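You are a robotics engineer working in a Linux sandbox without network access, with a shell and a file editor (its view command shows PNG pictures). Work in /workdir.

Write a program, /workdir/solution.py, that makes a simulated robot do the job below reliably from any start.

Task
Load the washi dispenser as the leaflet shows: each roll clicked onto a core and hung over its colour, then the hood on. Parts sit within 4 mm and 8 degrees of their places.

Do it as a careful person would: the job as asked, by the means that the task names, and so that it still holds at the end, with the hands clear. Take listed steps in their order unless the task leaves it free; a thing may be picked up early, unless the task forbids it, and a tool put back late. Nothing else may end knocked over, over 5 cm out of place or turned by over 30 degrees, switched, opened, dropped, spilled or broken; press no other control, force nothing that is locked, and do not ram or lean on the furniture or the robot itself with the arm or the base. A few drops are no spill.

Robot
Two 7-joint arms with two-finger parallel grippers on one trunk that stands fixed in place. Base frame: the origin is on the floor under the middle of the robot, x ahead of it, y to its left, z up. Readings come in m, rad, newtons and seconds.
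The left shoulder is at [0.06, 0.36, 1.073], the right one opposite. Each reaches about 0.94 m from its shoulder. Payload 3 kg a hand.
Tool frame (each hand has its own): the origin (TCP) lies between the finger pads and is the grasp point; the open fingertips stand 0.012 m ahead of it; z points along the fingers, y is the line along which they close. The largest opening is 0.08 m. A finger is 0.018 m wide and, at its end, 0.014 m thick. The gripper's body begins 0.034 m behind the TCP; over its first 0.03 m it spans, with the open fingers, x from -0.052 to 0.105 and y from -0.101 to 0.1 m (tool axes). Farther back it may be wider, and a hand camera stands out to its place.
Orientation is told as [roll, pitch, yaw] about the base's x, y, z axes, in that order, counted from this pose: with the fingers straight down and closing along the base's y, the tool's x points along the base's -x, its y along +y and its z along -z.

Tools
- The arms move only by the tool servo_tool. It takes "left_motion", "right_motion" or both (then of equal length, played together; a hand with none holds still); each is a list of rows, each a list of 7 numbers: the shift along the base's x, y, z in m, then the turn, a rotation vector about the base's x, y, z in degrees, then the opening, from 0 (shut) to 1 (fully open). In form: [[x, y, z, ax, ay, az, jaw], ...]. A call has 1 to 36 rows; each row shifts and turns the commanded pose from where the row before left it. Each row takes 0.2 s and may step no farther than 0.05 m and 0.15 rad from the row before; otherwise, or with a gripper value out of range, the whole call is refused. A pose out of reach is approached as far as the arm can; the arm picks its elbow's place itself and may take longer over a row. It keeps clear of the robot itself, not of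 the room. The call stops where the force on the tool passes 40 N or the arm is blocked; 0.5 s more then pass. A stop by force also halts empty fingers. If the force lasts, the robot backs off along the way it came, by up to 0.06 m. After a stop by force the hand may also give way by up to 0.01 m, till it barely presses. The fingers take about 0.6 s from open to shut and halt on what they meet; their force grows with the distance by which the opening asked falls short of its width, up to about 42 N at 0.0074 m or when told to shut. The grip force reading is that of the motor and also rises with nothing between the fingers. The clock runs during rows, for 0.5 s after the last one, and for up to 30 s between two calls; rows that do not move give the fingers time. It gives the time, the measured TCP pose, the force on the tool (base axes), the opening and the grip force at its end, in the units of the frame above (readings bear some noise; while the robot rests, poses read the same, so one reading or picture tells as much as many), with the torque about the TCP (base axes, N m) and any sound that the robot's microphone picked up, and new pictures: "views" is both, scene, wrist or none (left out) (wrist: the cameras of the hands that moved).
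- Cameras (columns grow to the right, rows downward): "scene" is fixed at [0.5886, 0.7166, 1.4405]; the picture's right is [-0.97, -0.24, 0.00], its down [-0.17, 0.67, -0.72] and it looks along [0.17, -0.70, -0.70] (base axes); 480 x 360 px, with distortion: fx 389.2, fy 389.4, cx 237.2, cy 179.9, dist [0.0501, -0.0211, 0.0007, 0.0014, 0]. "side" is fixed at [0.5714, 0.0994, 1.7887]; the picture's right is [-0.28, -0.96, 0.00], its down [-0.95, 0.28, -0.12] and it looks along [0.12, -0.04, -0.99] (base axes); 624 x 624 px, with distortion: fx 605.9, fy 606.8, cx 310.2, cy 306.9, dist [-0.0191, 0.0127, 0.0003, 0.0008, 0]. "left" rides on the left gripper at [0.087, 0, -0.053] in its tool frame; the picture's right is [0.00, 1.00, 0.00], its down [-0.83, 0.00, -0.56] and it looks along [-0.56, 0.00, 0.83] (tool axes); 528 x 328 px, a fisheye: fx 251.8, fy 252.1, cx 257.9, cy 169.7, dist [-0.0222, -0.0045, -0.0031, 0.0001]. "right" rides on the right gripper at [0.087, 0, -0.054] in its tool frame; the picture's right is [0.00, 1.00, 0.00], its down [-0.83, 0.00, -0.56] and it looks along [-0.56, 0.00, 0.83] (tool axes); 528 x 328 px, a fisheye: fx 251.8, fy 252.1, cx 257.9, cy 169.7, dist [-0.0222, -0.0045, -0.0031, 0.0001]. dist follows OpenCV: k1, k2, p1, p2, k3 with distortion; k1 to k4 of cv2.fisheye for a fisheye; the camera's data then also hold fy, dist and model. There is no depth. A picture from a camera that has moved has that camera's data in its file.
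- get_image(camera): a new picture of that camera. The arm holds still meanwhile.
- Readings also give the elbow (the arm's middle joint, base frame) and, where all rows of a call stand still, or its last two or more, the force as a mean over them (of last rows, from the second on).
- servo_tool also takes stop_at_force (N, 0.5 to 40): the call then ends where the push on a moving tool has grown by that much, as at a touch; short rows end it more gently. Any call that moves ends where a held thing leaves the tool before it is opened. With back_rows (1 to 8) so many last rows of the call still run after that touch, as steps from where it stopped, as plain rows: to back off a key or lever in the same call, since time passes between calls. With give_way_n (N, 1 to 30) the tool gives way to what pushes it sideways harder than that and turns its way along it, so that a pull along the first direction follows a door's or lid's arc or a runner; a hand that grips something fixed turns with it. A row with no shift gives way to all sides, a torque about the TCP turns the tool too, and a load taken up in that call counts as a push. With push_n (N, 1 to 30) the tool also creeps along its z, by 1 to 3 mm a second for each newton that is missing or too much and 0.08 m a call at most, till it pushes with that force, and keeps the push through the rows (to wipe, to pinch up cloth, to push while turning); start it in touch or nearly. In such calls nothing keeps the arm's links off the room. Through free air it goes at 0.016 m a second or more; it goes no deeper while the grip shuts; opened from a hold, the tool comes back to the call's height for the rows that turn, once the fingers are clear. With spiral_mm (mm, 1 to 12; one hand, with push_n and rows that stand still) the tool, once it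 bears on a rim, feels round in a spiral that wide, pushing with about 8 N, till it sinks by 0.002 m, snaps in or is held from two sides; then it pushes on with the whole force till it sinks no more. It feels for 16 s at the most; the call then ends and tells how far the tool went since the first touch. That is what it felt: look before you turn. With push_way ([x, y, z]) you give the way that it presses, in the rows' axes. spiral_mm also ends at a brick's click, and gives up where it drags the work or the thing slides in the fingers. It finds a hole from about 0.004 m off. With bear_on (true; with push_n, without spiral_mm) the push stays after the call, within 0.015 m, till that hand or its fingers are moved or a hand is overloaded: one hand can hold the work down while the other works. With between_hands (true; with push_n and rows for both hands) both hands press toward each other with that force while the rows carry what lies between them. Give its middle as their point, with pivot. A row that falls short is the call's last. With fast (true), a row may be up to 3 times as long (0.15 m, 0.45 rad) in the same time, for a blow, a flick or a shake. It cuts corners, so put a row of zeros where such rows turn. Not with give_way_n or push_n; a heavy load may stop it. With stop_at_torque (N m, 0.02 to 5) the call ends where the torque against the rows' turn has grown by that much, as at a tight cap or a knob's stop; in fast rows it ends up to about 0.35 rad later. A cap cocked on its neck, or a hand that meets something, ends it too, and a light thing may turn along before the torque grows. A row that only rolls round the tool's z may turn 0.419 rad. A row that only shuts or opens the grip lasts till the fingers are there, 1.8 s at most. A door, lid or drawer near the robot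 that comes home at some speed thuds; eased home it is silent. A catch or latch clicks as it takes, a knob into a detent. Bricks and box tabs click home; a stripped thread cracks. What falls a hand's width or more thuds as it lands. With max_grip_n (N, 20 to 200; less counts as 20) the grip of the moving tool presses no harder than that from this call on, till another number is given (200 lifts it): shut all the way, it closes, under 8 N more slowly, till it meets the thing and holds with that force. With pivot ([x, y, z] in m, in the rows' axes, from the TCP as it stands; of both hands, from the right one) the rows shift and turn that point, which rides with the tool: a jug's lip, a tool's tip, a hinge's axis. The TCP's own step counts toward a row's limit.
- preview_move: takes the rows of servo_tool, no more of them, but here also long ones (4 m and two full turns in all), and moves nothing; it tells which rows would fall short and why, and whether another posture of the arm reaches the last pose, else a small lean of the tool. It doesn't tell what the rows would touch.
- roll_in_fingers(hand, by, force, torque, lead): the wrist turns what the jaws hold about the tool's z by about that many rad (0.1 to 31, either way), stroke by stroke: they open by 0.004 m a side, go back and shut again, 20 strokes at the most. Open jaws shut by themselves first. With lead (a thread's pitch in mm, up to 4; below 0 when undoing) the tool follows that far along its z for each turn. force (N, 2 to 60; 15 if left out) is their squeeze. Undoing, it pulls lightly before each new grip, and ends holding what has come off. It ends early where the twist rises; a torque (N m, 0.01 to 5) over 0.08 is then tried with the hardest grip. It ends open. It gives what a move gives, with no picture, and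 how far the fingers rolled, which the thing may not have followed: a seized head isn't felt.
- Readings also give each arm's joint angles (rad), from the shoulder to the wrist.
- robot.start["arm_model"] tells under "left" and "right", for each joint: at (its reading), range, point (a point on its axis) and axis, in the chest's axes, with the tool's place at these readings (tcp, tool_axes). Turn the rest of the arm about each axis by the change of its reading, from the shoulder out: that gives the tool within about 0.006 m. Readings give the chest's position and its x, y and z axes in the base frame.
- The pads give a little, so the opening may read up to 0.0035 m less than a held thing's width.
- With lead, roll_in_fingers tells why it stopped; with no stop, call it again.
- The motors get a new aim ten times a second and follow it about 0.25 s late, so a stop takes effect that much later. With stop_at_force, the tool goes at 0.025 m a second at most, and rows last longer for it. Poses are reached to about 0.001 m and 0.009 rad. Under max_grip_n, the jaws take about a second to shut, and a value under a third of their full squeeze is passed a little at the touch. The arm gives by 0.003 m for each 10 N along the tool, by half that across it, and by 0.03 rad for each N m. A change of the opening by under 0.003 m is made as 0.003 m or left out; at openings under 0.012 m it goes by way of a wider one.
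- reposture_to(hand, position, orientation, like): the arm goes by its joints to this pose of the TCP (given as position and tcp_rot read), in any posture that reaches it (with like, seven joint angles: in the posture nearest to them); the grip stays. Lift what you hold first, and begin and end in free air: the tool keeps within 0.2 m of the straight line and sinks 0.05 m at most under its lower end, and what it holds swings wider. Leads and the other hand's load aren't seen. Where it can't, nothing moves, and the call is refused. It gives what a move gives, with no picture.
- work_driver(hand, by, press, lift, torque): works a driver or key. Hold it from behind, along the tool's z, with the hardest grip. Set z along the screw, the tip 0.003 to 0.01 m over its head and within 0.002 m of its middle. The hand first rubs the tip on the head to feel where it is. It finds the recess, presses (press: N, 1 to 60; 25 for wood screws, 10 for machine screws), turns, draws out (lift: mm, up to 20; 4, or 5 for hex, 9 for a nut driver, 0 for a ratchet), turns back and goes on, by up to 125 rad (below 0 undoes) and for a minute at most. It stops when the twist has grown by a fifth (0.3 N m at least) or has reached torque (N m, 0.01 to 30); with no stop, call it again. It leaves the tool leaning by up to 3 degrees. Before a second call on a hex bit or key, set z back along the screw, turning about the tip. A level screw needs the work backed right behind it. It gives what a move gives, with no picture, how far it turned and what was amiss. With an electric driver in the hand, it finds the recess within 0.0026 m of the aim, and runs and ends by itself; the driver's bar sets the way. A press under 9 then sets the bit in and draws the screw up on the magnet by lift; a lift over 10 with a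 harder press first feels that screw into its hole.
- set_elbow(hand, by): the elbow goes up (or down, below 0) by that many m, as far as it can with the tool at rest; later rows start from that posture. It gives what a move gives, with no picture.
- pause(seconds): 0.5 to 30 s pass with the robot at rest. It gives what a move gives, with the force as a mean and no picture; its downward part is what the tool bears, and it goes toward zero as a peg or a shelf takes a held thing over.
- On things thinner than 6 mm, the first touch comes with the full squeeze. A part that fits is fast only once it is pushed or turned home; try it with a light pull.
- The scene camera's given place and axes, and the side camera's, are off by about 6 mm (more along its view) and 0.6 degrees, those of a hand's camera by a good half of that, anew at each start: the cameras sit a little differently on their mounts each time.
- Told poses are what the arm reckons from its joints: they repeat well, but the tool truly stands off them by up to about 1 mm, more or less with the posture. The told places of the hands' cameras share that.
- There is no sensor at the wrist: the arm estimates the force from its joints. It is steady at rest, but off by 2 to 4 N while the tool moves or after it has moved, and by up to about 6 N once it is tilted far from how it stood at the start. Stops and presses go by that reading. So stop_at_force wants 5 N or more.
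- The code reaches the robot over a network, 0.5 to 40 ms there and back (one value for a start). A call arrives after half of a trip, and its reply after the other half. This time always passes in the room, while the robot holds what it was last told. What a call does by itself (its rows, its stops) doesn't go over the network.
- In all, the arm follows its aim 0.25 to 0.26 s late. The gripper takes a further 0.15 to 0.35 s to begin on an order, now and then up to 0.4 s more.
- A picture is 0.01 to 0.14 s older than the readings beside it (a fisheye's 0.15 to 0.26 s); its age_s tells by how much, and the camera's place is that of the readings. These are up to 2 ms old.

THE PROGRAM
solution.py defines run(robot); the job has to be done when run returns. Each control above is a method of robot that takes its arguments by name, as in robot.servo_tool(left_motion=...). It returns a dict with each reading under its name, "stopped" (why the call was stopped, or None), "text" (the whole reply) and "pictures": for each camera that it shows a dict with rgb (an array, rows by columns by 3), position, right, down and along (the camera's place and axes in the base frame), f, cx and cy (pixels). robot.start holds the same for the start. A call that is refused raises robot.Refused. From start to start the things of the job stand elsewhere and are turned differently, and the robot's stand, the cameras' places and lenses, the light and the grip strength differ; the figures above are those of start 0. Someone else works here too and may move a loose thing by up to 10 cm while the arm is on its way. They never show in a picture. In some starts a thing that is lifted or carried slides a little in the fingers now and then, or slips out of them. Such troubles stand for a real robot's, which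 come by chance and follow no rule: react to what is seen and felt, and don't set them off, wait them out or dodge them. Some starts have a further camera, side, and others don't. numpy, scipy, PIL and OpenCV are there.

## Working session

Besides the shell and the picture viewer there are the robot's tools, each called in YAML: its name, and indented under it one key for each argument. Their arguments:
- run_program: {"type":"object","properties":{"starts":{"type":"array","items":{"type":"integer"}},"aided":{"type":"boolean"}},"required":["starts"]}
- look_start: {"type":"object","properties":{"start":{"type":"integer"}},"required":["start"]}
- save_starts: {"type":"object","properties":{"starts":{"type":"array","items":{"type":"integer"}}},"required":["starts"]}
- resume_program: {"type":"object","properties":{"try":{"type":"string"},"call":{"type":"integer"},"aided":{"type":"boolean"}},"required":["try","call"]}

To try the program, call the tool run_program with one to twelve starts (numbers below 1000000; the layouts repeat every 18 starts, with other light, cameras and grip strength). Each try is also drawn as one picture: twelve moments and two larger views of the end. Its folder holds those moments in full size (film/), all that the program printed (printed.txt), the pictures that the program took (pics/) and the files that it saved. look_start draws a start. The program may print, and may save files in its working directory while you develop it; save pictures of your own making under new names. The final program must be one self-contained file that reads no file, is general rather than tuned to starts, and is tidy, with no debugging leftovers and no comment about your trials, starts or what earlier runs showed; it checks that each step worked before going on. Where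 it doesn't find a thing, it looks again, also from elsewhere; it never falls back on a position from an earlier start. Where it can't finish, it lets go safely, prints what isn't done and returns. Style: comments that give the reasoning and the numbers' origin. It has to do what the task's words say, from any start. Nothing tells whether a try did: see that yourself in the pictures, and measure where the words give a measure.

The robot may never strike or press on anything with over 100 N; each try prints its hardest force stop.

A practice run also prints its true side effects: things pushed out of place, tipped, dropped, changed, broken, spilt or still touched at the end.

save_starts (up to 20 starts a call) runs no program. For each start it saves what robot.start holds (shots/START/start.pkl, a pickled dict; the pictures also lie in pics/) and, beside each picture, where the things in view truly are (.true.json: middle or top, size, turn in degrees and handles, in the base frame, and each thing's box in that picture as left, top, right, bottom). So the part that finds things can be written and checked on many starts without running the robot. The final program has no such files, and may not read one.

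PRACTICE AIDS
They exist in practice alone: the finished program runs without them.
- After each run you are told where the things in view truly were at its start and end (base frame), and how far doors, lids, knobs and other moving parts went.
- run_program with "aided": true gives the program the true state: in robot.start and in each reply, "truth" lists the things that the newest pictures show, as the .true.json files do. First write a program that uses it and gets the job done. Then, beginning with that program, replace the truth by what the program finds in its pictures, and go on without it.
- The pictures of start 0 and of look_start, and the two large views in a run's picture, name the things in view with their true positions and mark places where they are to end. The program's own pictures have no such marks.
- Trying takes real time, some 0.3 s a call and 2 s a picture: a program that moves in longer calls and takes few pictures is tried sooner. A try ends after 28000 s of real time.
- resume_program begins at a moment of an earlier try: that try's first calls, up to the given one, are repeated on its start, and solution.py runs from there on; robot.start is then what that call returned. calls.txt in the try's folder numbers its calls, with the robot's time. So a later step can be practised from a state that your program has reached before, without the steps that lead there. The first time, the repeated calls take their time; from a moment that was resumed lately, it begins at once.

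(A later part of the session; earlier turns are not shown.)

```bash
cd /workdir; ls runs/002_start0 runs/002_start0/*/; head -c 4500 runs/002_start0/printed.txt; head -8 runs/002_start0/calls.txt | cut -c1-300
```

```text
runs/002_start0:
c1.pkl
c2.pkl
c3.pkl
calls.txt
d1.pkl
d2.pkl
d3.pkl
d4.pkl
d5.pkl
film
film.png
h1.pkl
pics
printed.txt
solution.py

runs/002_start0/film/:
00_0s.png
01_6s.png
02_6s.png
03_12s.png
04_12s.png
05_19s.png
06_19s.png
07_24s.png
08_24s.png
09_30s.png
10_30s.png
11_30s.png

runs/002_start0/pics/:
000_left.json
000_left.png
000_right.json
000_right.png
000_scene.json
000_scene.png
000_side.json
000_side.png
002_left.json
002_left.png
004_left.json
004_left.png
006_left.json
006_left.png
011_left.json
011_left.png
014_left.json
014_left.png
017_left.json
017_left.png
020_left.json
020_left.png
025_left.json
025_left.png
027_left.json
027_left.png
033_side.json
033_side.png
go left [0.62 0.3  0.93] err mm [0.3 0.2 0.6] deg 0.26 F [-0.7, 0.7, -0.2] w 0.08 q [0.051, 0.234, 0.056, 2.154, -0.016, 0.757, 0.115] STOP: None
time: 1.4
left_position: [0.6203, 0.3002, 0.9306]
left_tcp_rot: [-0.001, 0.004, -0.002]
left_ft_force: [-0.7, 0.7, -0.2]
left_ft_torque: [-0.06, -0.07, -0.08]
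left_grip_width: 0.08
left_gripper_force: 0.1
left_joint angles: [0.051, 0.234, 0.056, 2.154, -0.016, 0.757, 0.115]
left_elbow: [0.2128, 0.3481, 1.361]
right_position: [0.4881, -0.1939, 0.998]
right_tcp_rot: [0.0, -0.002, 0.002]
right_ft_force: [0.4, -0.7, 0.8]
right_ft_torque: [0.11, 0.05, 0.1]
right_grip_width: 0.08
right_gripper_force: 0.0
right_joint angles: [0.267, -0.166, 0.103, 2.463, 0.021, 0.843, 0.353]
right_elbow: [0.0851, -0.3441, 1.3981]
left joints allow a turn about the tool's z of: [3.84, -2.094]
chest position: [-0.0003, -0.0001, 1.073]
chest axes: [[1.0, -0.0001, 0.0003], [0.0001, 1.0, 0.0001], [-0.0003, -0.0001, 1.0]]
['stopped', 'text', 'time', 'left_position', 'left_tcp_rot', 'left_ft_force', 'left_ft_torque', 'left_grip_width', 'left_gripper_force', 'left_joint angles', 'left_elbow', 'right_position', 'right_tcp_rot', 'right_ft_force', 'right_ft_torque', 'right_grip_width', 'right_gripper_force', 'right_joint angles', 'right_elbow', "left joints allow a turn about the tool's z of", 'chest position', 'chest axes', 'truth', 'pictures']
taken
['stopped', 'text', 'taken', 'truth', 'pictures']
go left [0.69  0.318 0.85 ] err mm [-0.5 -0.5  0.2] deg 0.16 F [1.2, 1.1, 0.8] w 0.08 q [0.033, 0.546, 0.037, 1.902, -0.031, 0.691, 0.087] STOP: None
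go left [0.69  0.318 0.825] err mm [-0.2 -0.5 -0.1] deg 0.13 F [0.5, -0.1, -0.6] w 0.08 q [0.035, 0.597, 0.033, 1.897, -0.035, 0.646, 0.089] STOP: None
go left [0.69  0.318 0.9  ] err mm [ 0.5  0.8 -0.6] deg 0.69 F [1.6, 0.9, 1.5] w 0.08 q [0.024, 0.457, 0.042, 1.901, -0.017, 0.78, 0.082] STOP: None
go left [0.7   0.357 0.86 ] err mm [-0.4 -0.3  0.5] deg 0.37 F [-1.4, 0.9, 1.5] w 0.08 q [0.002, 0.489, -0.003, 2.169, -0.063, 0.047, 0.059] STOP: None
go left [0.7   0.357 0.825] err mm [ 0.6  0.8 -0.1] deg 0.23 F [-2.1, 0.8, 1.2] w 0.08 q [-0.014, 0.578, 0.009, 2.145, -0.059, -0.019, 0.052] STOP: None
go left [0.7   0.357 0.9  ] err mm [-0.8 -0.6 -0.1] deg 0.27 F [0.8, 1.6, 0.7] w 0.08 q [-0.035, 0.478, 0.044, 1.864, -0.033, 0.803, 0.026] STOP: None
go left [0.72  0.075 0.9  ] err mm [ 0.2 -0.6 -0.3] deg 0.24 F [0.6, -0.3, -0.1] w 0.08 q [0.323, 0.717, 0.11, 1.463, -0.089, 0.97, 0.456] STOP: None
go left [0.735 0.12  0.835] err mm [0.6 0.7 0.4] deg 0.11 F [0.7, 0.5, 1.4] w 0.08 q [0.265, 0.806, 0.094, 1.482, -0.087, 0.855, 0.387] STOP: None
go left [0.735 0.075 0.85 ] err mm [-1.  -0.3 -0.8] deg 0.3 F [-0.9, 1.3, 1.4] w 0.08 q [0.529, 0.721, -0.145, 1.754, -0.312, 0.286, 0.726] STOP: None
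go left [0.735 0.075 0.83 ] err mm [0.5 0.7 1.4] deg 0.32 F [-1.1, 1.0, 2.5] w 0.08 q [0.525, 0.761, -0.147, 1.74, -0.316, 0.257, 0.724] STOP: None
go left [0.735 0.075 0.93 ] err mm [-1.4 -0.8 -1.3] deg 0.24 F [0.4, 0.7, 0.7] w 0.08 q [0.33, 0.723, 0.098, 1.374, -0.077, 1.052, 0.436] STOP: None
go left [0.735 0.165 0.93 ] err mm [1.1 0.4 0.4] deg 0.25 F [0.4, 0.5, -0.9] w 0.08 q [0.002, 0.651, 0.349, 1.534, -0.25, 1.004, -1.147] STOP: None
go left [0.735 0.165 0.85 ] err mm [0.  0.2 0.4] deg 0.27 F [0.1, 0.7, 0.8] w 0.08 q [0.021, 0.77, 0.318, 1.55, -0.29, 0.873, -1.131] STOP: None
go left [0.74 0.15 0.85] err mm [-0.2 -0.8 -0.5] deg 0.11 F [-0.4, 1.4, 0.7] w 0.08 q [-0.195, 0.824, 0.527, 1.604, -0.051, 0.724, -1.367] STOP: None
go left [0.7  0.15 1.  ] err mm [-0.3  1.5  0.3] deg 0.4 F [1.3, 1.8, -1.2] w 0.08 q [0.218, 0.443, 0.115, 1.644, -0.059, 1.056, 0.356] STOP: None
go left [0.57 0.1  1.25] err mm [-0.3 -0.7 -0.1] deg 0.31 F [1.2, -0.3, 0.4] w 0.08 q [0.293, 0.049, 0.188, 1.552, -0.014, 1.539, 0.482] STOP: None
go left [0.57 0.1  1.35] err mm [0.1 0.3 1. ] deg 0.35 F [-4.5, 0.7, 2.9] w 0.08 q [-0.812, -0.831, 1.112, 2.353, 0.304, -0.232, 2.002] STOP: None
1 1.4 s servo_tool
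2 1.4 s get_image
3 2.5 s servo_tool
4 2.6 s get_image
5 3.3 s servo_tool
6 3.4 s get_image
7 4.3 s servo_tool
8 5.8 s servo_tool
```

```bash
cd /workdir; cat > dev/mont.py <<'E'
import sys,pickle,cv2,numpy as np
out=sys.argv[1]; sc=float(sys.argv[2]); cols=int(sys.argv[3]); ims=[]
for f in sys.argv[4:]:
    crop=None
    if ':' in f: f,c=f.split(':'); crop=list(map(int,c.split(',')))
    im=pickle.load(open(f,'rb'))['pic']['rgb'][...,::-1] if f.endswith('pkl') else cv2.imread(f)
    if crop: im=im[crop[1]:crop[3],crop[0]:crop[2]]
    im=cv2.resize(np.ascontiguousarray(im),None,fx=sc,fy=sc,interpolation=cv2.INTER_CUBIC if sc>1 else cv2.INTER_AREA)
    cv2.putText(im,f.split('/')[-1][:-4],(4,14),0,0.5,(255,0,255),1)
    ims.append(im)
H=max(i.shape[0] for i in ims); W=max(i.shape[1] for i in ims)
ims=[np.pad(i,((0,H-i.shape[0]),(0,W-i.shape[1]),(0,0))) for i in ims]
while len(ims)%cols: ims.append(ims[0]*0)
cv2.imwrite(out,np.vstack([np.hstack(ims[i:i+cols]) for i in range(0,len(ims),cols)]))
E
cd runs/002_start0; python3 ../../dev/mont.py ../../v/a.png 1.6 2 c1.pkl c3.pkl d2.pkl d3.pkl d4.pkl d5.pkl; python3 ../../dev/mont.py ../../v/b.png 1.5 1 h1.pkl
```

```text
(no output)
```

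View /workdir/v/a.png

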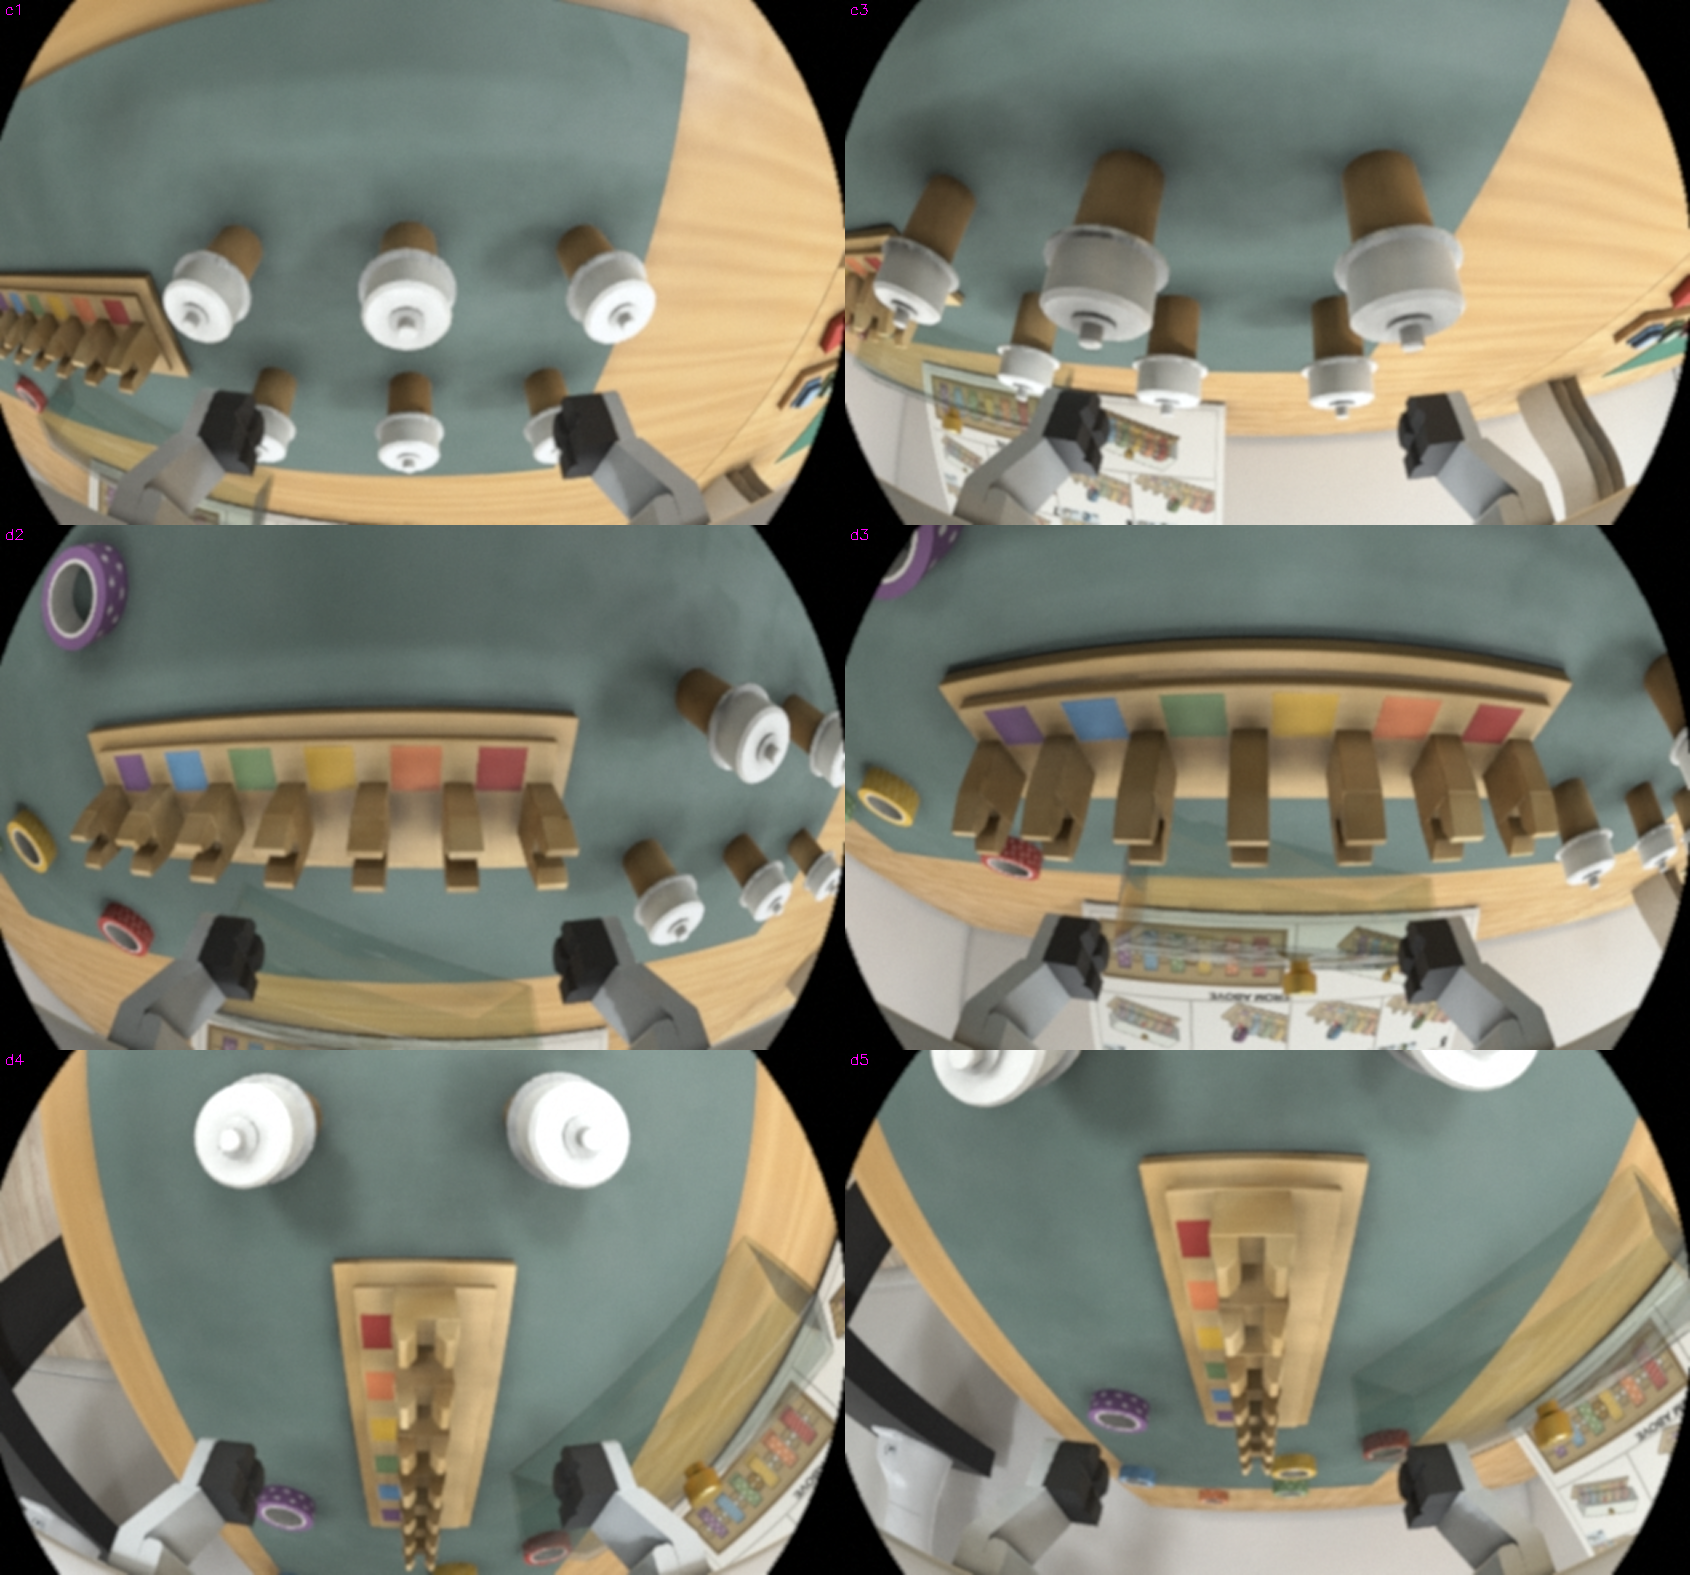

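View /workdir/v/b.png

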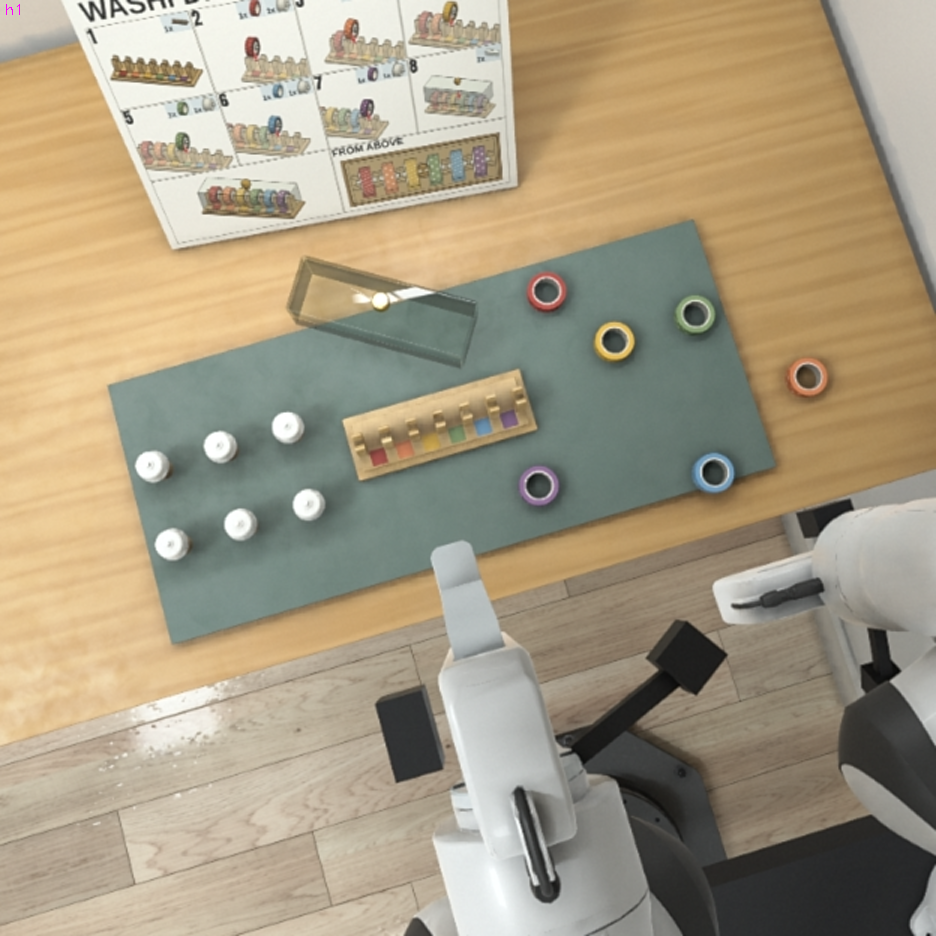

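```bash
cd /workdir; cat > dev/cam.py <<'E'
import numpy as np,cv2,pickle
from scipy.spatial.transform import Rotation as Rot
R0=np.diag([-1.,1.,-1.])
def load(f): return pickle.load(open(f,'rb'))
def axes(p):
    M=np.array([p['right'],p['down'],p['along']],float); u,_,v=np.linalg.svd(M); return u@v
def K(p): return np.array([[p['f'],0,p['cx']],[0,p['fy'],p['cy']],[0,0,1.]])
def proj(p,X,pos=None,M=None):
    X=np.atleast_2d(X); M=axes(p) if M is None else M; pos=p['position'] if pos is None else pos
    c=(X-pos)@M.T; d=p['dist']
    if p['model']=='fisheye':
        r=np.hypot(c[:,0],c[:,1])+1e-12; t=np.arctan2(r,c[:,2]); t2=t*t
        s=t*(1+t2*(d[0]+t2*(d[1]+t2*(d[2]+t2*d[3]))))/r; x,y=c[:,0]*s,c[:,1]*s
    else:
        a,b=c[:,0]/c[:,2],c[:,1]/c[:,2]; r2=a*a+b*b; k=1+r2*(d[0]+r2*(d[1]+r2*d[4]))
        x=a*k+2*d[2]*a*b+d[3]*(r2+2*a*a); y=b*k+d[2]*(r2+2*b*b)+2*d[3]*a*b
    return np.stack([p['f']*x+p['cx'],p['fy']*y+p['cy']],1)
def rays(p,uv,M=None):
    uv=np.atleast_2d(uv).astype(float).reshape(-1,1,2); M=axes(p) if M is None else M
    n=(cv2.fisheye.undistortPoints(uv,K(p),np.array(p['dist'])) if p['model']=='fisheye' else cv2.undistortPoints(uv,K(p),np.array(p['dist']))).reshape(-1,2)
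    r=np.c_[n,np.ones(len(n))]@M; return r/np.linalg.norm(r,axis=1,keepdims=True)
def pose(l,h): return np.array(l[h+'_position']),Rot.from_euler('xyz',l[h+'_tcp_rot']).as_matrix()@R0
E
python3 - <<'E'
import sys; sys.path.insert(0,'dev')
from cam import *
d=load('runs/002_start0/h1.pkl'); p=d['pic']; t,R=pose(d['last'],'left')
# orthographic resample on tool y=0 plane
xs=np.arange(-0.09,0.13,0.00025); zs=np.arange(0.03,-0.19,-0.00025)
X,Z=np.meshgrid(xs,zs); P=t+np.stack([X.ravel(),0*X.ravel(),Z.ravel()],1)@R.T
uv=proj(p,P).reshape(*X.shape,2).astype(np.float32)
im=cv2.remap(p['rgb'][...,::-1].copy(),uv[...,0],uv[...,1],cv2.INTER_CUBIC)
for x in range(-80,130,20):
    c=int((x/1000+0.09)/0.00025); cv2.line(im,(c,0),(c,900),(255,0,255),1); cv2.putText(im,str(x),(c+2,12),0,0.4,(0,0,255))
for z in range(20,-190,-20):
    c=int((0.03-z/1000)/0.00025); cv2.line(im,(0,c),(900,c),(255,0,255),1); cv2.putText(im,str(z),(2,c-2),0,0.4,(0,0,255))
cv2.imwrite('v/b.png',im); print(R, (p['position']-t)@R)
E
```

```text
[[-0.00579628 -0.03477714  0.99937828]
 [-0.9999812   0.0022004  -0.00572321]
 [-0.002      -0.99939267 -0.03478924]] [ 1.70484973e-05 -4.37481362e-01 -1.39229059e-02]
```

View /workdir/v/b.png

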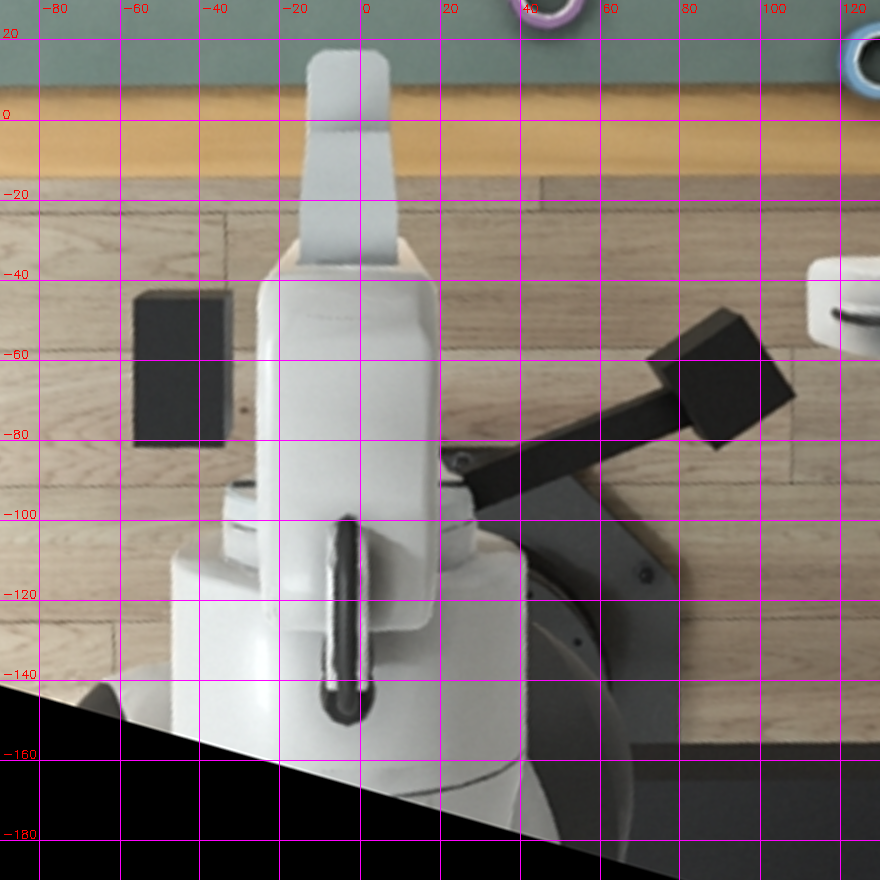

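```bash
cd /workdir; cat > dev/zoom.py <<'E'
import sys,pickle,cv2,numpy as np
def zoom(f,x0,y0,x1,y1,sc,g=10):
    im=pickle.load(open(f,'rb'))['pic']['rgb'][...,::-1] if f.endswith('pkl') else cv2.imread(f)
    im=cv2.resize(np.ascontiguousarray(im[y0:y1,x0:x1]),None,fx=sc,fy=sc,interpolation=cv2.INTER_CUBIC)
    for x in range(-(-x0//g)*g,x1,g):
        c=int((x-x0+.5)*sc); cv2.line(im,(c,0),(c,8),(255,0,255)); cv2.putText(im,str(x),(c-10,20),0,0.35,(255,0,255))
        for y in range(-(-y0//g)*g,y1,g): cv2.circle(im,(c,int((y-y0+.5)*sc)),1,(255,0,255),-1)
    for y in range(-(-y0//g)*g,y1,g):
        c=int((y-y0+.5)*sc); cv2.putText(im,str(y),(2,c+3),0,0.35,(255,0,255))
    return im
if __name__=='__main__':
    cv2.imwrite(sys.argv[1],zoom(sys.argv[2],*map(int,sys.argv[3:8])))
E
python3 dev/zoom.py v/a.png runs/002_start0/d3.pkl 40 55 470 230 4;python3 dev/zoom.py v/b.png runs/002_start0/d5.pkl 170 55 340 200 7; python3 dev/zoom.py v/c.png runs/002_start0/c3.pkl 290 80 410 230 6
```

```text
(no output)
```

View /workdir/v/a.png

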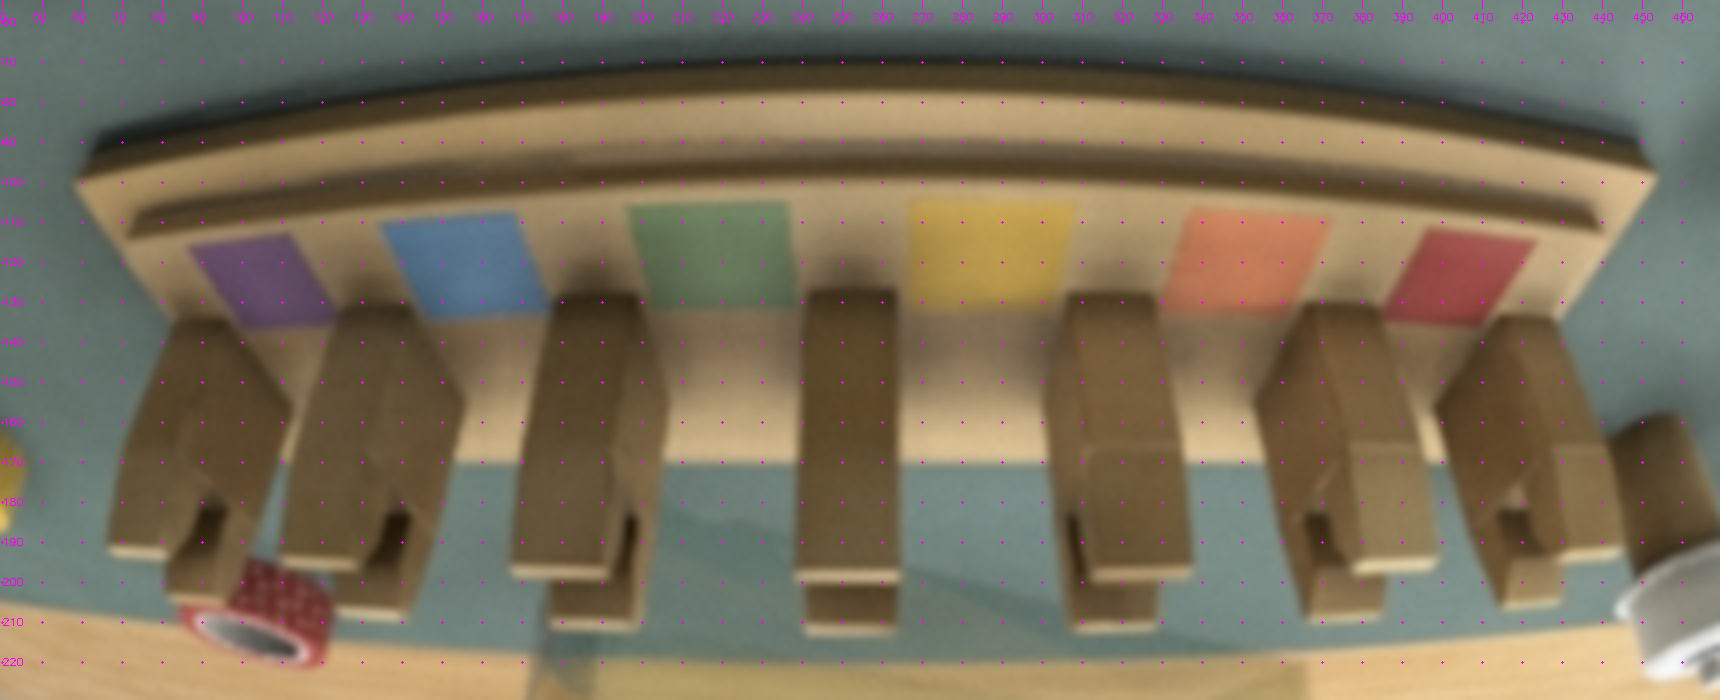

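View /workdir/v/b.png

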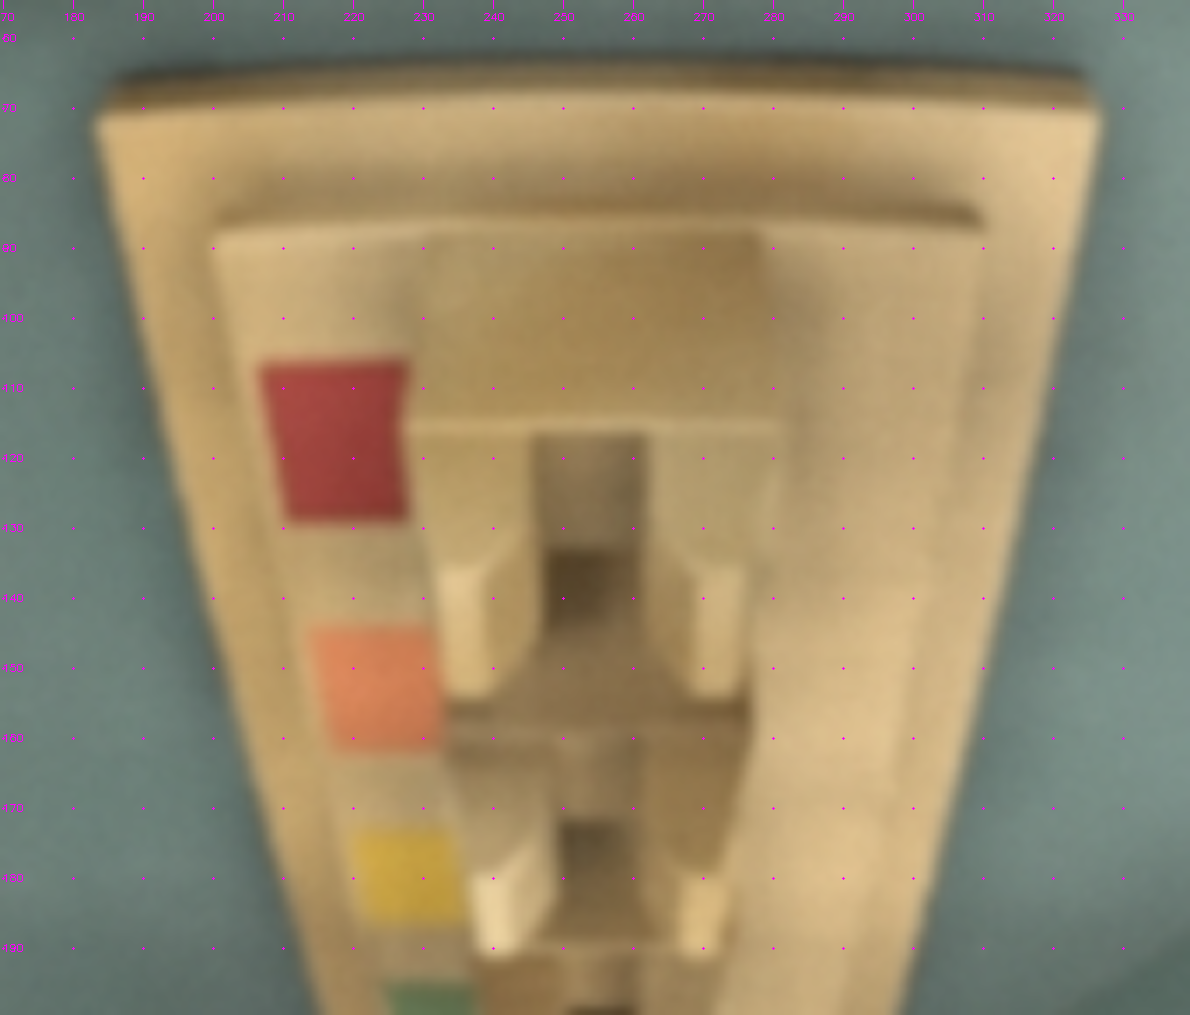

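View /workdir/v/c.png

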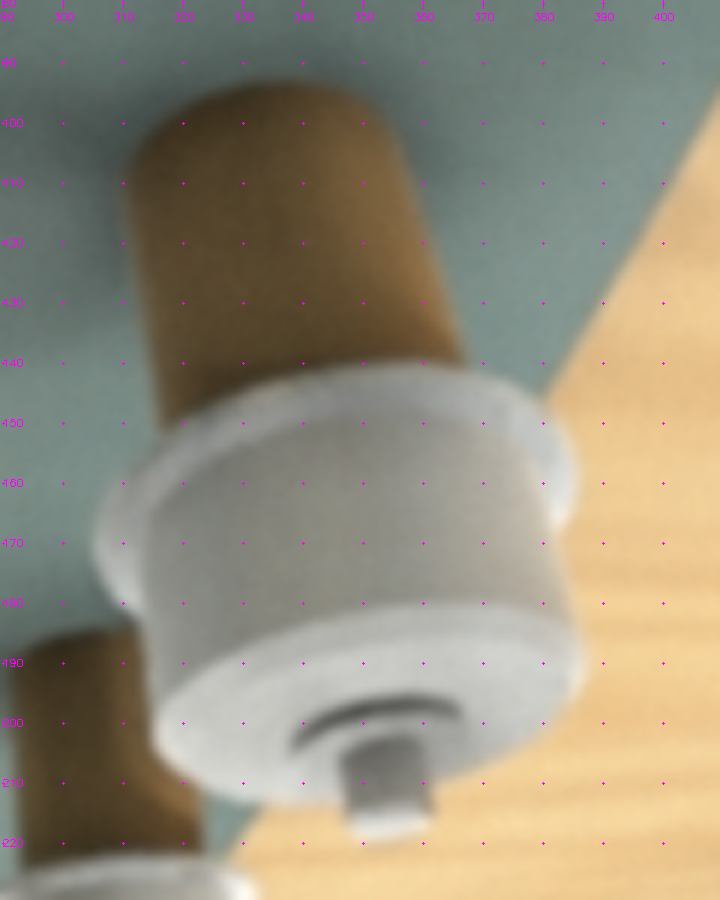

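```bash
cd /workdir; cat > dev/fit1.py <<'E'
import sys; sys.path.insert(0,'dev')
from cam import *
from scipy.optimize import least_squares
D={n:load(f'runs/002_start0/{n}.pkl') for n in 'c1 c2 c3 d1 d2 d3 d4 d5'.split()}
P=dict(zp=4,c=28,d=97,zq=8,e1=25,e2=10,pw=9,pitch=30,u=12,t=5,zsh=33,sw=3.5,pi=6,po=9,zt=47)
names=list(P)
def obs(g):
    a,b=37,106.5; G=type('G',(),g); O=[]
    y=lambda k:(k-2.5)*G.pitch; U=lambda k:k*G.pitch
    O+=[('d3',(-a,-b,G.zp),(58.5,100)),('d3',(-a,b,G.zp),(454,99)),('d3',(-G.c,-G.d,G.zq),(71.3,114.3)),('d3',(-G.c,G.d,G.zq),(440.5,112.5))]
    for k,(l,r) in enumerate([((86,116),(112,113)),((134,110.5),(168.3,107.5)),((195.8,106),(236.3,105)),((266.5,104.7),(308,105)),((336.5,106.3),(372.5,108.7)),((396.7,111.5),(423.5,114.5))]):
        O+=[('d3',(-G.e1,y(k)-G.pw,G.zq),l),('d3',(-G.e1,y(k)+G.pw,G.zq),r)]
    for k,l,r in [(2,(201,132.3),(239,131.7)),(5,(385,134.7),(409.5,136)),(0,(100,136.7),(124,135.5)),(4,(329.5,133),(363,134))]:
        O+=[('d3',(-G.e2,y(k)-G.pw,G.zq),l),('d3',(-G.e2,y(k)+G.pw,G.zq),r)]
    for k,l,r in [(0,(241,127),(263.7,126.7)),(1,(306.3,127.7),(328.3,128)),(2,(365.5,130.3),(383.5,130.5)),(3,(414,133.5),(428.5,133.7)),(-1,(178,128.3),(198.5,127.7))]:
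        O+=[('d3',(-G.u,U(k)-G.t,G.zq),l),('d3',(-G.u,U(k)+G.t,G.zq),r)]
    for k,l,r in [(0,(238.3,197),(264.5,197)),(1,(312,196.3),(337.5,195.7)),(2,(377.7,195),(398.7,193.5)),(-1,(167,195.7),(191.5,196.3))]:
        O+=[('d3',(-G.po,U(k)-G.t,G.zt),l),('d3',(-G.po,U(k)+G.t,G.zt),r)]
    O+=[('d3',(G.po,-G.t,G.zt),(240.5,213.3)),('d3',(G.po,G.t,G.zt),(263.5,213.3))]
    O+=[('d3',(-G.u,U(1)-G.t,G.zsh),(311.5,167)),('d3',(-G.u,U(1)+G.t,G.zsh),(335.3,166.7)),('d3',(-G.u,U(2)-G.t,G.zsh),(376.5,166.5)),('d3',(-G.u,U(2)+G.t,G.zsh),(395.5,166))]
    Y=U(3)
    O+=[('d5',(-a,b,G.zp),(183,72)),('d5',(a,b,G.zp),(327,71)),('d5',(-G.c,G.d,G.zq),(200,88.3)),('d5',(G.c,G.d,G.zq),(310.5,87.7)),
        ('d5',(-G.e1,y(5)+G.pw,G.zq),(206.5,106.7)),('d5',(-G.e1,y(5)-G.pw,G.zq),(210.3,129)),('d5',(-G.e1,y(4)+G.pw,G.zq),(213.5,144.3)),('d5',(-G.e1,y(4)-G.pw,G.zq),(217,162.3)),('d5',(-G.e1,y(3)+G.pw,G.zq),(220,173)),
        ('d5',(-G.u,Y+G.t,G.zsh),(227,115.5)),('d5',(G.u,Y+G.t,G.zsh),(281.5,115.5)),('d5',(-G.sw,Y+G.t,G.zsh),(245.5,116.3)),('d5',(G.sw,Y+G.t,G.zsh),(262,116.3)),('d5',(-G.sw,Y-G.t,G.zsh),(247,133)),('d5',(G.sw,Y-G.t,G.zsh),(261,133)),
        ('d5',(-G.po,Y+G.t,G.zt),(232,135.5)),('d5',(-G.pi,Y+G.t,G.zt),(238,135.5)),('d5',(-G.po,Y-G.t,G.zt),(233,154)),('d5',(-G.pi,Y-G.t,G.zt),(239.5,154)),
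        ('d5',(G.pi,Y+G.t,G.zt),(268.7,135.3)),('d5',(G.po,Y+G.t,G.zt),(276,135.3)),('d5',(G.pi,Y-G.t,G.zt),(268,154.3)),('d5',(G.po,Y-G.t,G.zt),(276,154.3))]
    return O
def campose(n,x):
    p=D[n]['pic']; M=axes(p)
    return p['position']+M.T@x[:3]*1e-3, Rot.from_rotvec(np.radians(x[3:6])).as_matrix()@M
def res(x):
    g=dict(zip(names,x[6:])); r=[]
    for n,X,uv in obs(g):
        pos,M=campose(n,x)
        r+=list(proj(D[n]['pic'],np.array(X)*1e-3+[0.74,0.075,0.749],pos,M)[0]-uv)
    return np.r_[r,x[:3]/4*.5,x[3:6]/.4*.5,(g['zt']-47)*3]
if __name__=='__main__':
    s=least_squares(res,np.r_[np.zeros(6),list(P.values())])
    print(s.x[:6].round(2),dict(zip(names,s.x[6:].round(2))),np.sqrt(np.mean(s.fun**2)))
    np.save('dev/he0.npy',s.x[:6])
    pos,M=campose('c3',s.x); p=D['c3']['pic']
    im=cv2.resize(p['rgb'][80:230,290:410,::-1].copy(),None,fx=6,fy=6,interpolation=cv2.INTER_CUBIC)
    a=np.linspace(0,2*np.pi,40)
    for r,z in [(11,749),(17.5,781.5),(14.7,782.5),(14.7,796),(13,798.5),(6,799),(2.5,799),(2.5,804)]:
        uv=proj(p,np.c_[0.69+r*1e-3*np.cos(a),0.396+r*1e-3*np.sin(a),0*a+z*1e-3],pos,M)
        for u in uv: cv2.circle(im,(int((u[0]-290+.5)*6),int((u[1]-80+.5)*6)),1,(0,0,255),-1)
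    cv2.imwrite('v/c.png',im)
E
python3 dev/fit1.py
```

```text
[ 1.74 -1.42  3.52 -0.31  0.39  0.13] {'zp': np.float64(6.66), 'c': np.float64(28.67), 'd': np.float64(99.06), 'zq': np.float64(12.13), 'e1': np.float64(26.67), 'e2': np.float64(8.53), 'pw': np.float64(9.03), 'pitch': np.float64(31.41), 'u': np.float64(11.84), 't': np.float64(5.56), 'zsh': np.float64(34.41), 'sw': np.float64(3.47), 'pi': np.float64(6.23), 'po': np.float64(8.92), 'zt': np.float64(47.1)} 0.6786181204773263
```

View /workdir/v/c.png

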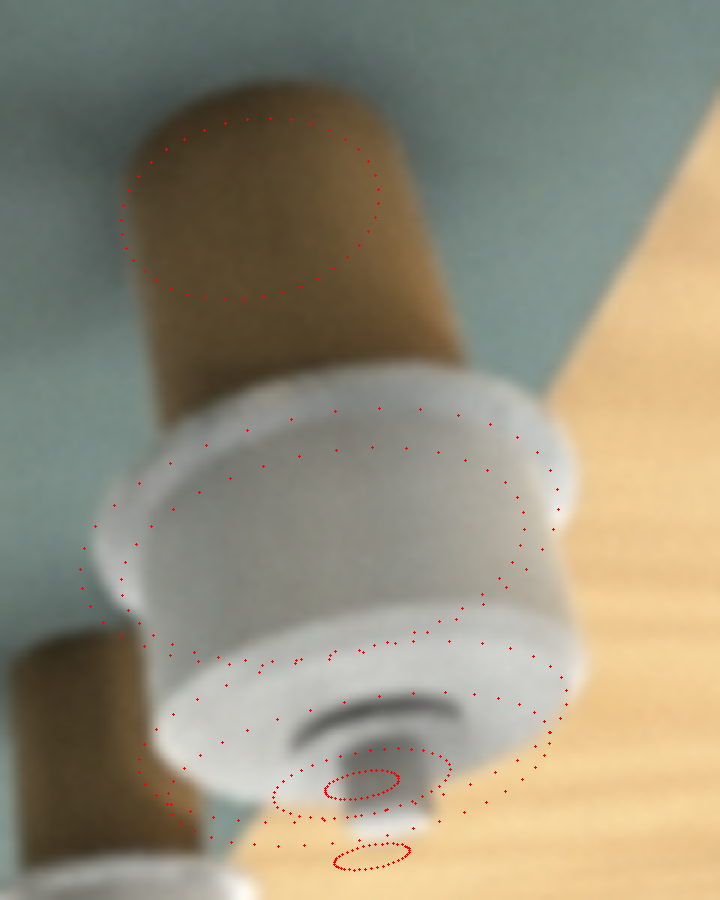

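```bash
cd /workdir; python3 - <<'E'
import sys; sys.path.insert(0,'dev')
from zoom import *
r='runs/002_start0/'
ims=[zoom(r+'c2.pkl',210,130,300,240,5),zoom(r+'c3.pkl',115,120,205,230,5),zoom(r+'d4.pkl',115,5,205,115,5),zoom(r+'d4.pkl',310,5,400,115,5)]
cv2.imwrite('v/a.png',np.hstack(ims))
E
```

```text
(no output)
```

View /workdir/v/a.png

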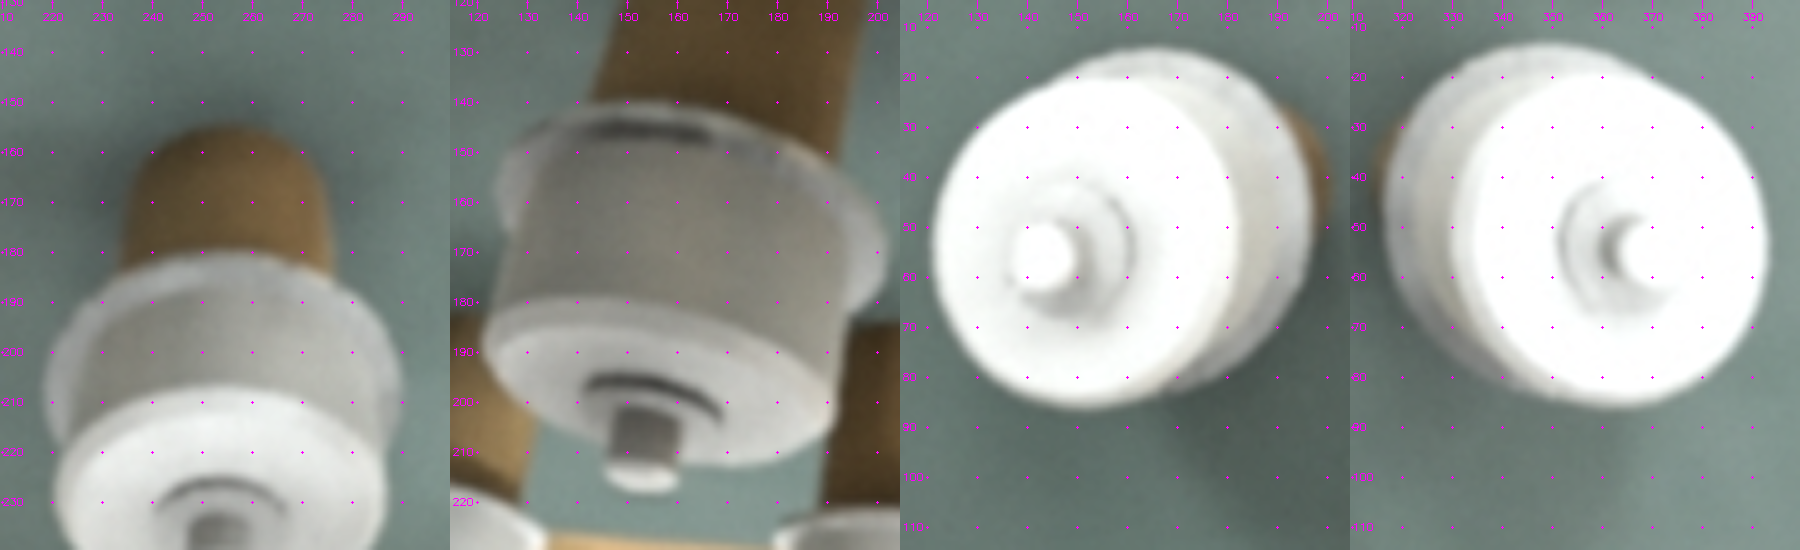

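```bash
cd /workdir; python3 - <<'E'
s=open('dev/fit1.py').read()
s=s.replace("    return O\n","""    O+=[('c3',(-50,321,55),(354.5,217)),('c3',(-50,243,55),(153,215.3)),('d4',(-50,165,55),(143,56.3)),('d4',(40,165,55),(369,55.3))]*3
    O+=[('d3',(-a,-b,0),(63,89.5)),('d3',(-a,b,0),(448.5,90.5)),('d5',(-a,b,0),(186,67)),('d5',(a,b,0),(324,66))]
    return O
""").replace("(g['zt']-47)*3","(g['zt']-47)*1")
open('dev/fit1.py','w').write(s)
E
python3 dev/fit1.py | sed 's/np.float64//g'
```

```text
[ 0.95  1.01  4.   -0.63  0.09  0.1 ] {'zp': (8.9), 'c': (28.3), 'd': (98.31), 'zq': (14.22), 'e1': (26.19), 'e2': (8.2), 'pw': (8.96), 'pitch': (31.14), 'u': (11.54), 't': (5.51), 'zsh': (36.3), 'sw': (3.44), 'pi': (6.18), 'po': (8.73), 'zt': (48.93)} 1.0193791704015691
```

View /workdir/v/c.png

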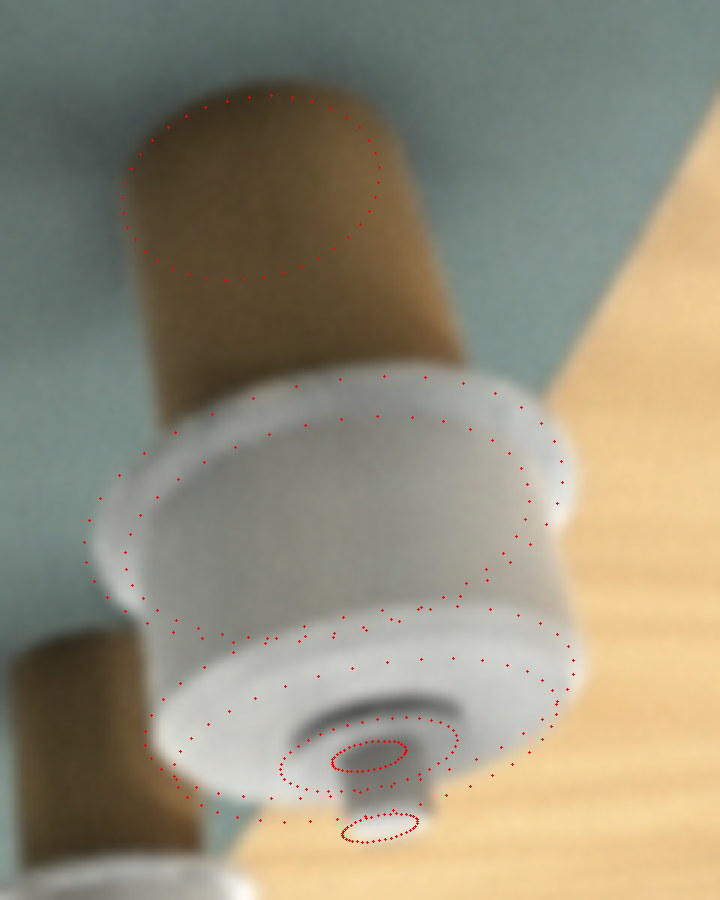

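```bash
cd /workdir; python3 - <<'E' | sed 's/np.float64//g'
import sys; sys.path.insert(0,'dev')
from fit1 import *
import pickle
for s in (0,1,2,3):
    st=pickle.load(open(f'shots/{s}/start.pkl','rb'))
    for c in ('left','right'):
        p=st['pictures'][c]; t,R=pose(st,c)
        print(s,c,p['f'],p['fy'],p['cx'],p['cy'],p['dist'],((p['position']-t)@R*1000).round(1),(p['along']@R).round(3))
V=['c3','d3','d4','d5']
for free in (0,1):
  def res2(x):
    g=dict(zip(names,x[21:])); r=[]
    for n,X,uv in obs(g):
        pos,M=campose(n,x); p=dict(D[n]['pic']); p['f']*=1+x[6]*free; p['fy']*=1+x[6]*free; p['cx']+=x[7]*free; p['cy']+=x[8]*free
        i=V.index(n)
        r+=list(proj(p,np.array(X)*1e-3+[0.74,0.075,0.749],pos+x[9+3*i:12+3*i]*1e-3,M)[0]-uv)
    return np.r_[r,x[:3]/4*.5,x[3:6]/.4*.5,(g['zt']-47)*1,x[6]*10,x[7:9]*.1,x[9:21]*1]
  s=least_squares(res2,np.r_[np.zeros(21),list(P.values())])
  print(s.x[:9].round(3),s.x[9:21].round(1),dict(zip(names,s.x[21:].round(2))),np.sqrt(np.mean(s.fun**2)))
E
```

```text
0 left 251.8 252.1 257.9 169.7 [-0.0222 -0.0045 -0.0031  0.0001] [ 86.    1.1 -53.2] [-0.562  0.     0.827]
0 right 251.8 252.1 257.9 169.7 [-0.0222 -0.0045 -0.0031  0.0001] [ 86.3  -0.7 -53.2] [-0.562 -0.001  0.827]
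1 left 251.8 252.1 257.9 169.7 [-0.0222 -0.0045 -0.0031  0.0001] [ 86.6  -0.8 -53.7] [-0.562 -0.001  0.827]
1 right 251.8 252.1 257.9 169.7 [-0.0222 -0.0045 -0.0031  0.0001] [ 87.    0.2 -53.4] [-0.562 -0.     0.827]
2 left 251.8 252.1 257.9 169.7 [-0.0222 -0.0045 -0.0031  0.0001] [ 85.4   0.4 -53.2] [-0.562 -0.     0.828]
2 right 251.8 252.1 257.9 169.7 [-0.0222 -0.0045 -0.0031  0.0001] [ 86.6  -0.4 -53.2] [-0.562  0.     0.828]
3 left 251.8 252.1 257.9 169.7 [-0.0222 -0.0045 -0.0031  0.0001] [ 85.9  -0.2 -53.5] [-0.562 -0.001  0.827]
3 right 251.8 252.1 257.9 169.7 [-0.0222 -0.0045 -0.0031  0.0001] [ 87.2  -0.3 -53.3] [-0.563 -0.001  0.827]
[ 1.155  0.27   4.388 -0.655  0.284  0.167 -0.    -0.     0.   ] [-0.2 -0.7  1.2 -0.8  0.2 -0.9 -0.  -1.2 -0.5  0.6  0.4 -0.4] {'zp': (6.86), 'c': (28.66), 'd': (98.49), 'zq': (12.2), 'e1': (26.62), 'e2': (8.79), 'pw': (8.97), 'pitch': (31.16), 'u': (11.98), 't': (5.52), 'zsh': (34.38), 'sw': (3.47), 'pi': (6.22), 'po': (8.95), 'zt': (47.03)} 0.5848640047206985
[ 1.203  0.184  3.209 -0.989 -0.072  0.142  0.009  1.633 -1.461] [-0.  -0.7  1.2 -1.   0.2 -0.8 -0.  -1.3 -0.6  0.6  0.5 -0.4] {'zp': (6.84), 'c': (28.61), 'd': (98.56), 'zq': (12.05), 'e1': (26.67), 'e2': (8.77), 'pw': (8.98), 'pitch': (31.22), 'u': (12.01), 't': (5.53), 'zsh': (34.31), 'sw': (3.47), 'pi': (6.23), 'po': (8.98), 'zt': (46.96)} 0.573721714332547
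```

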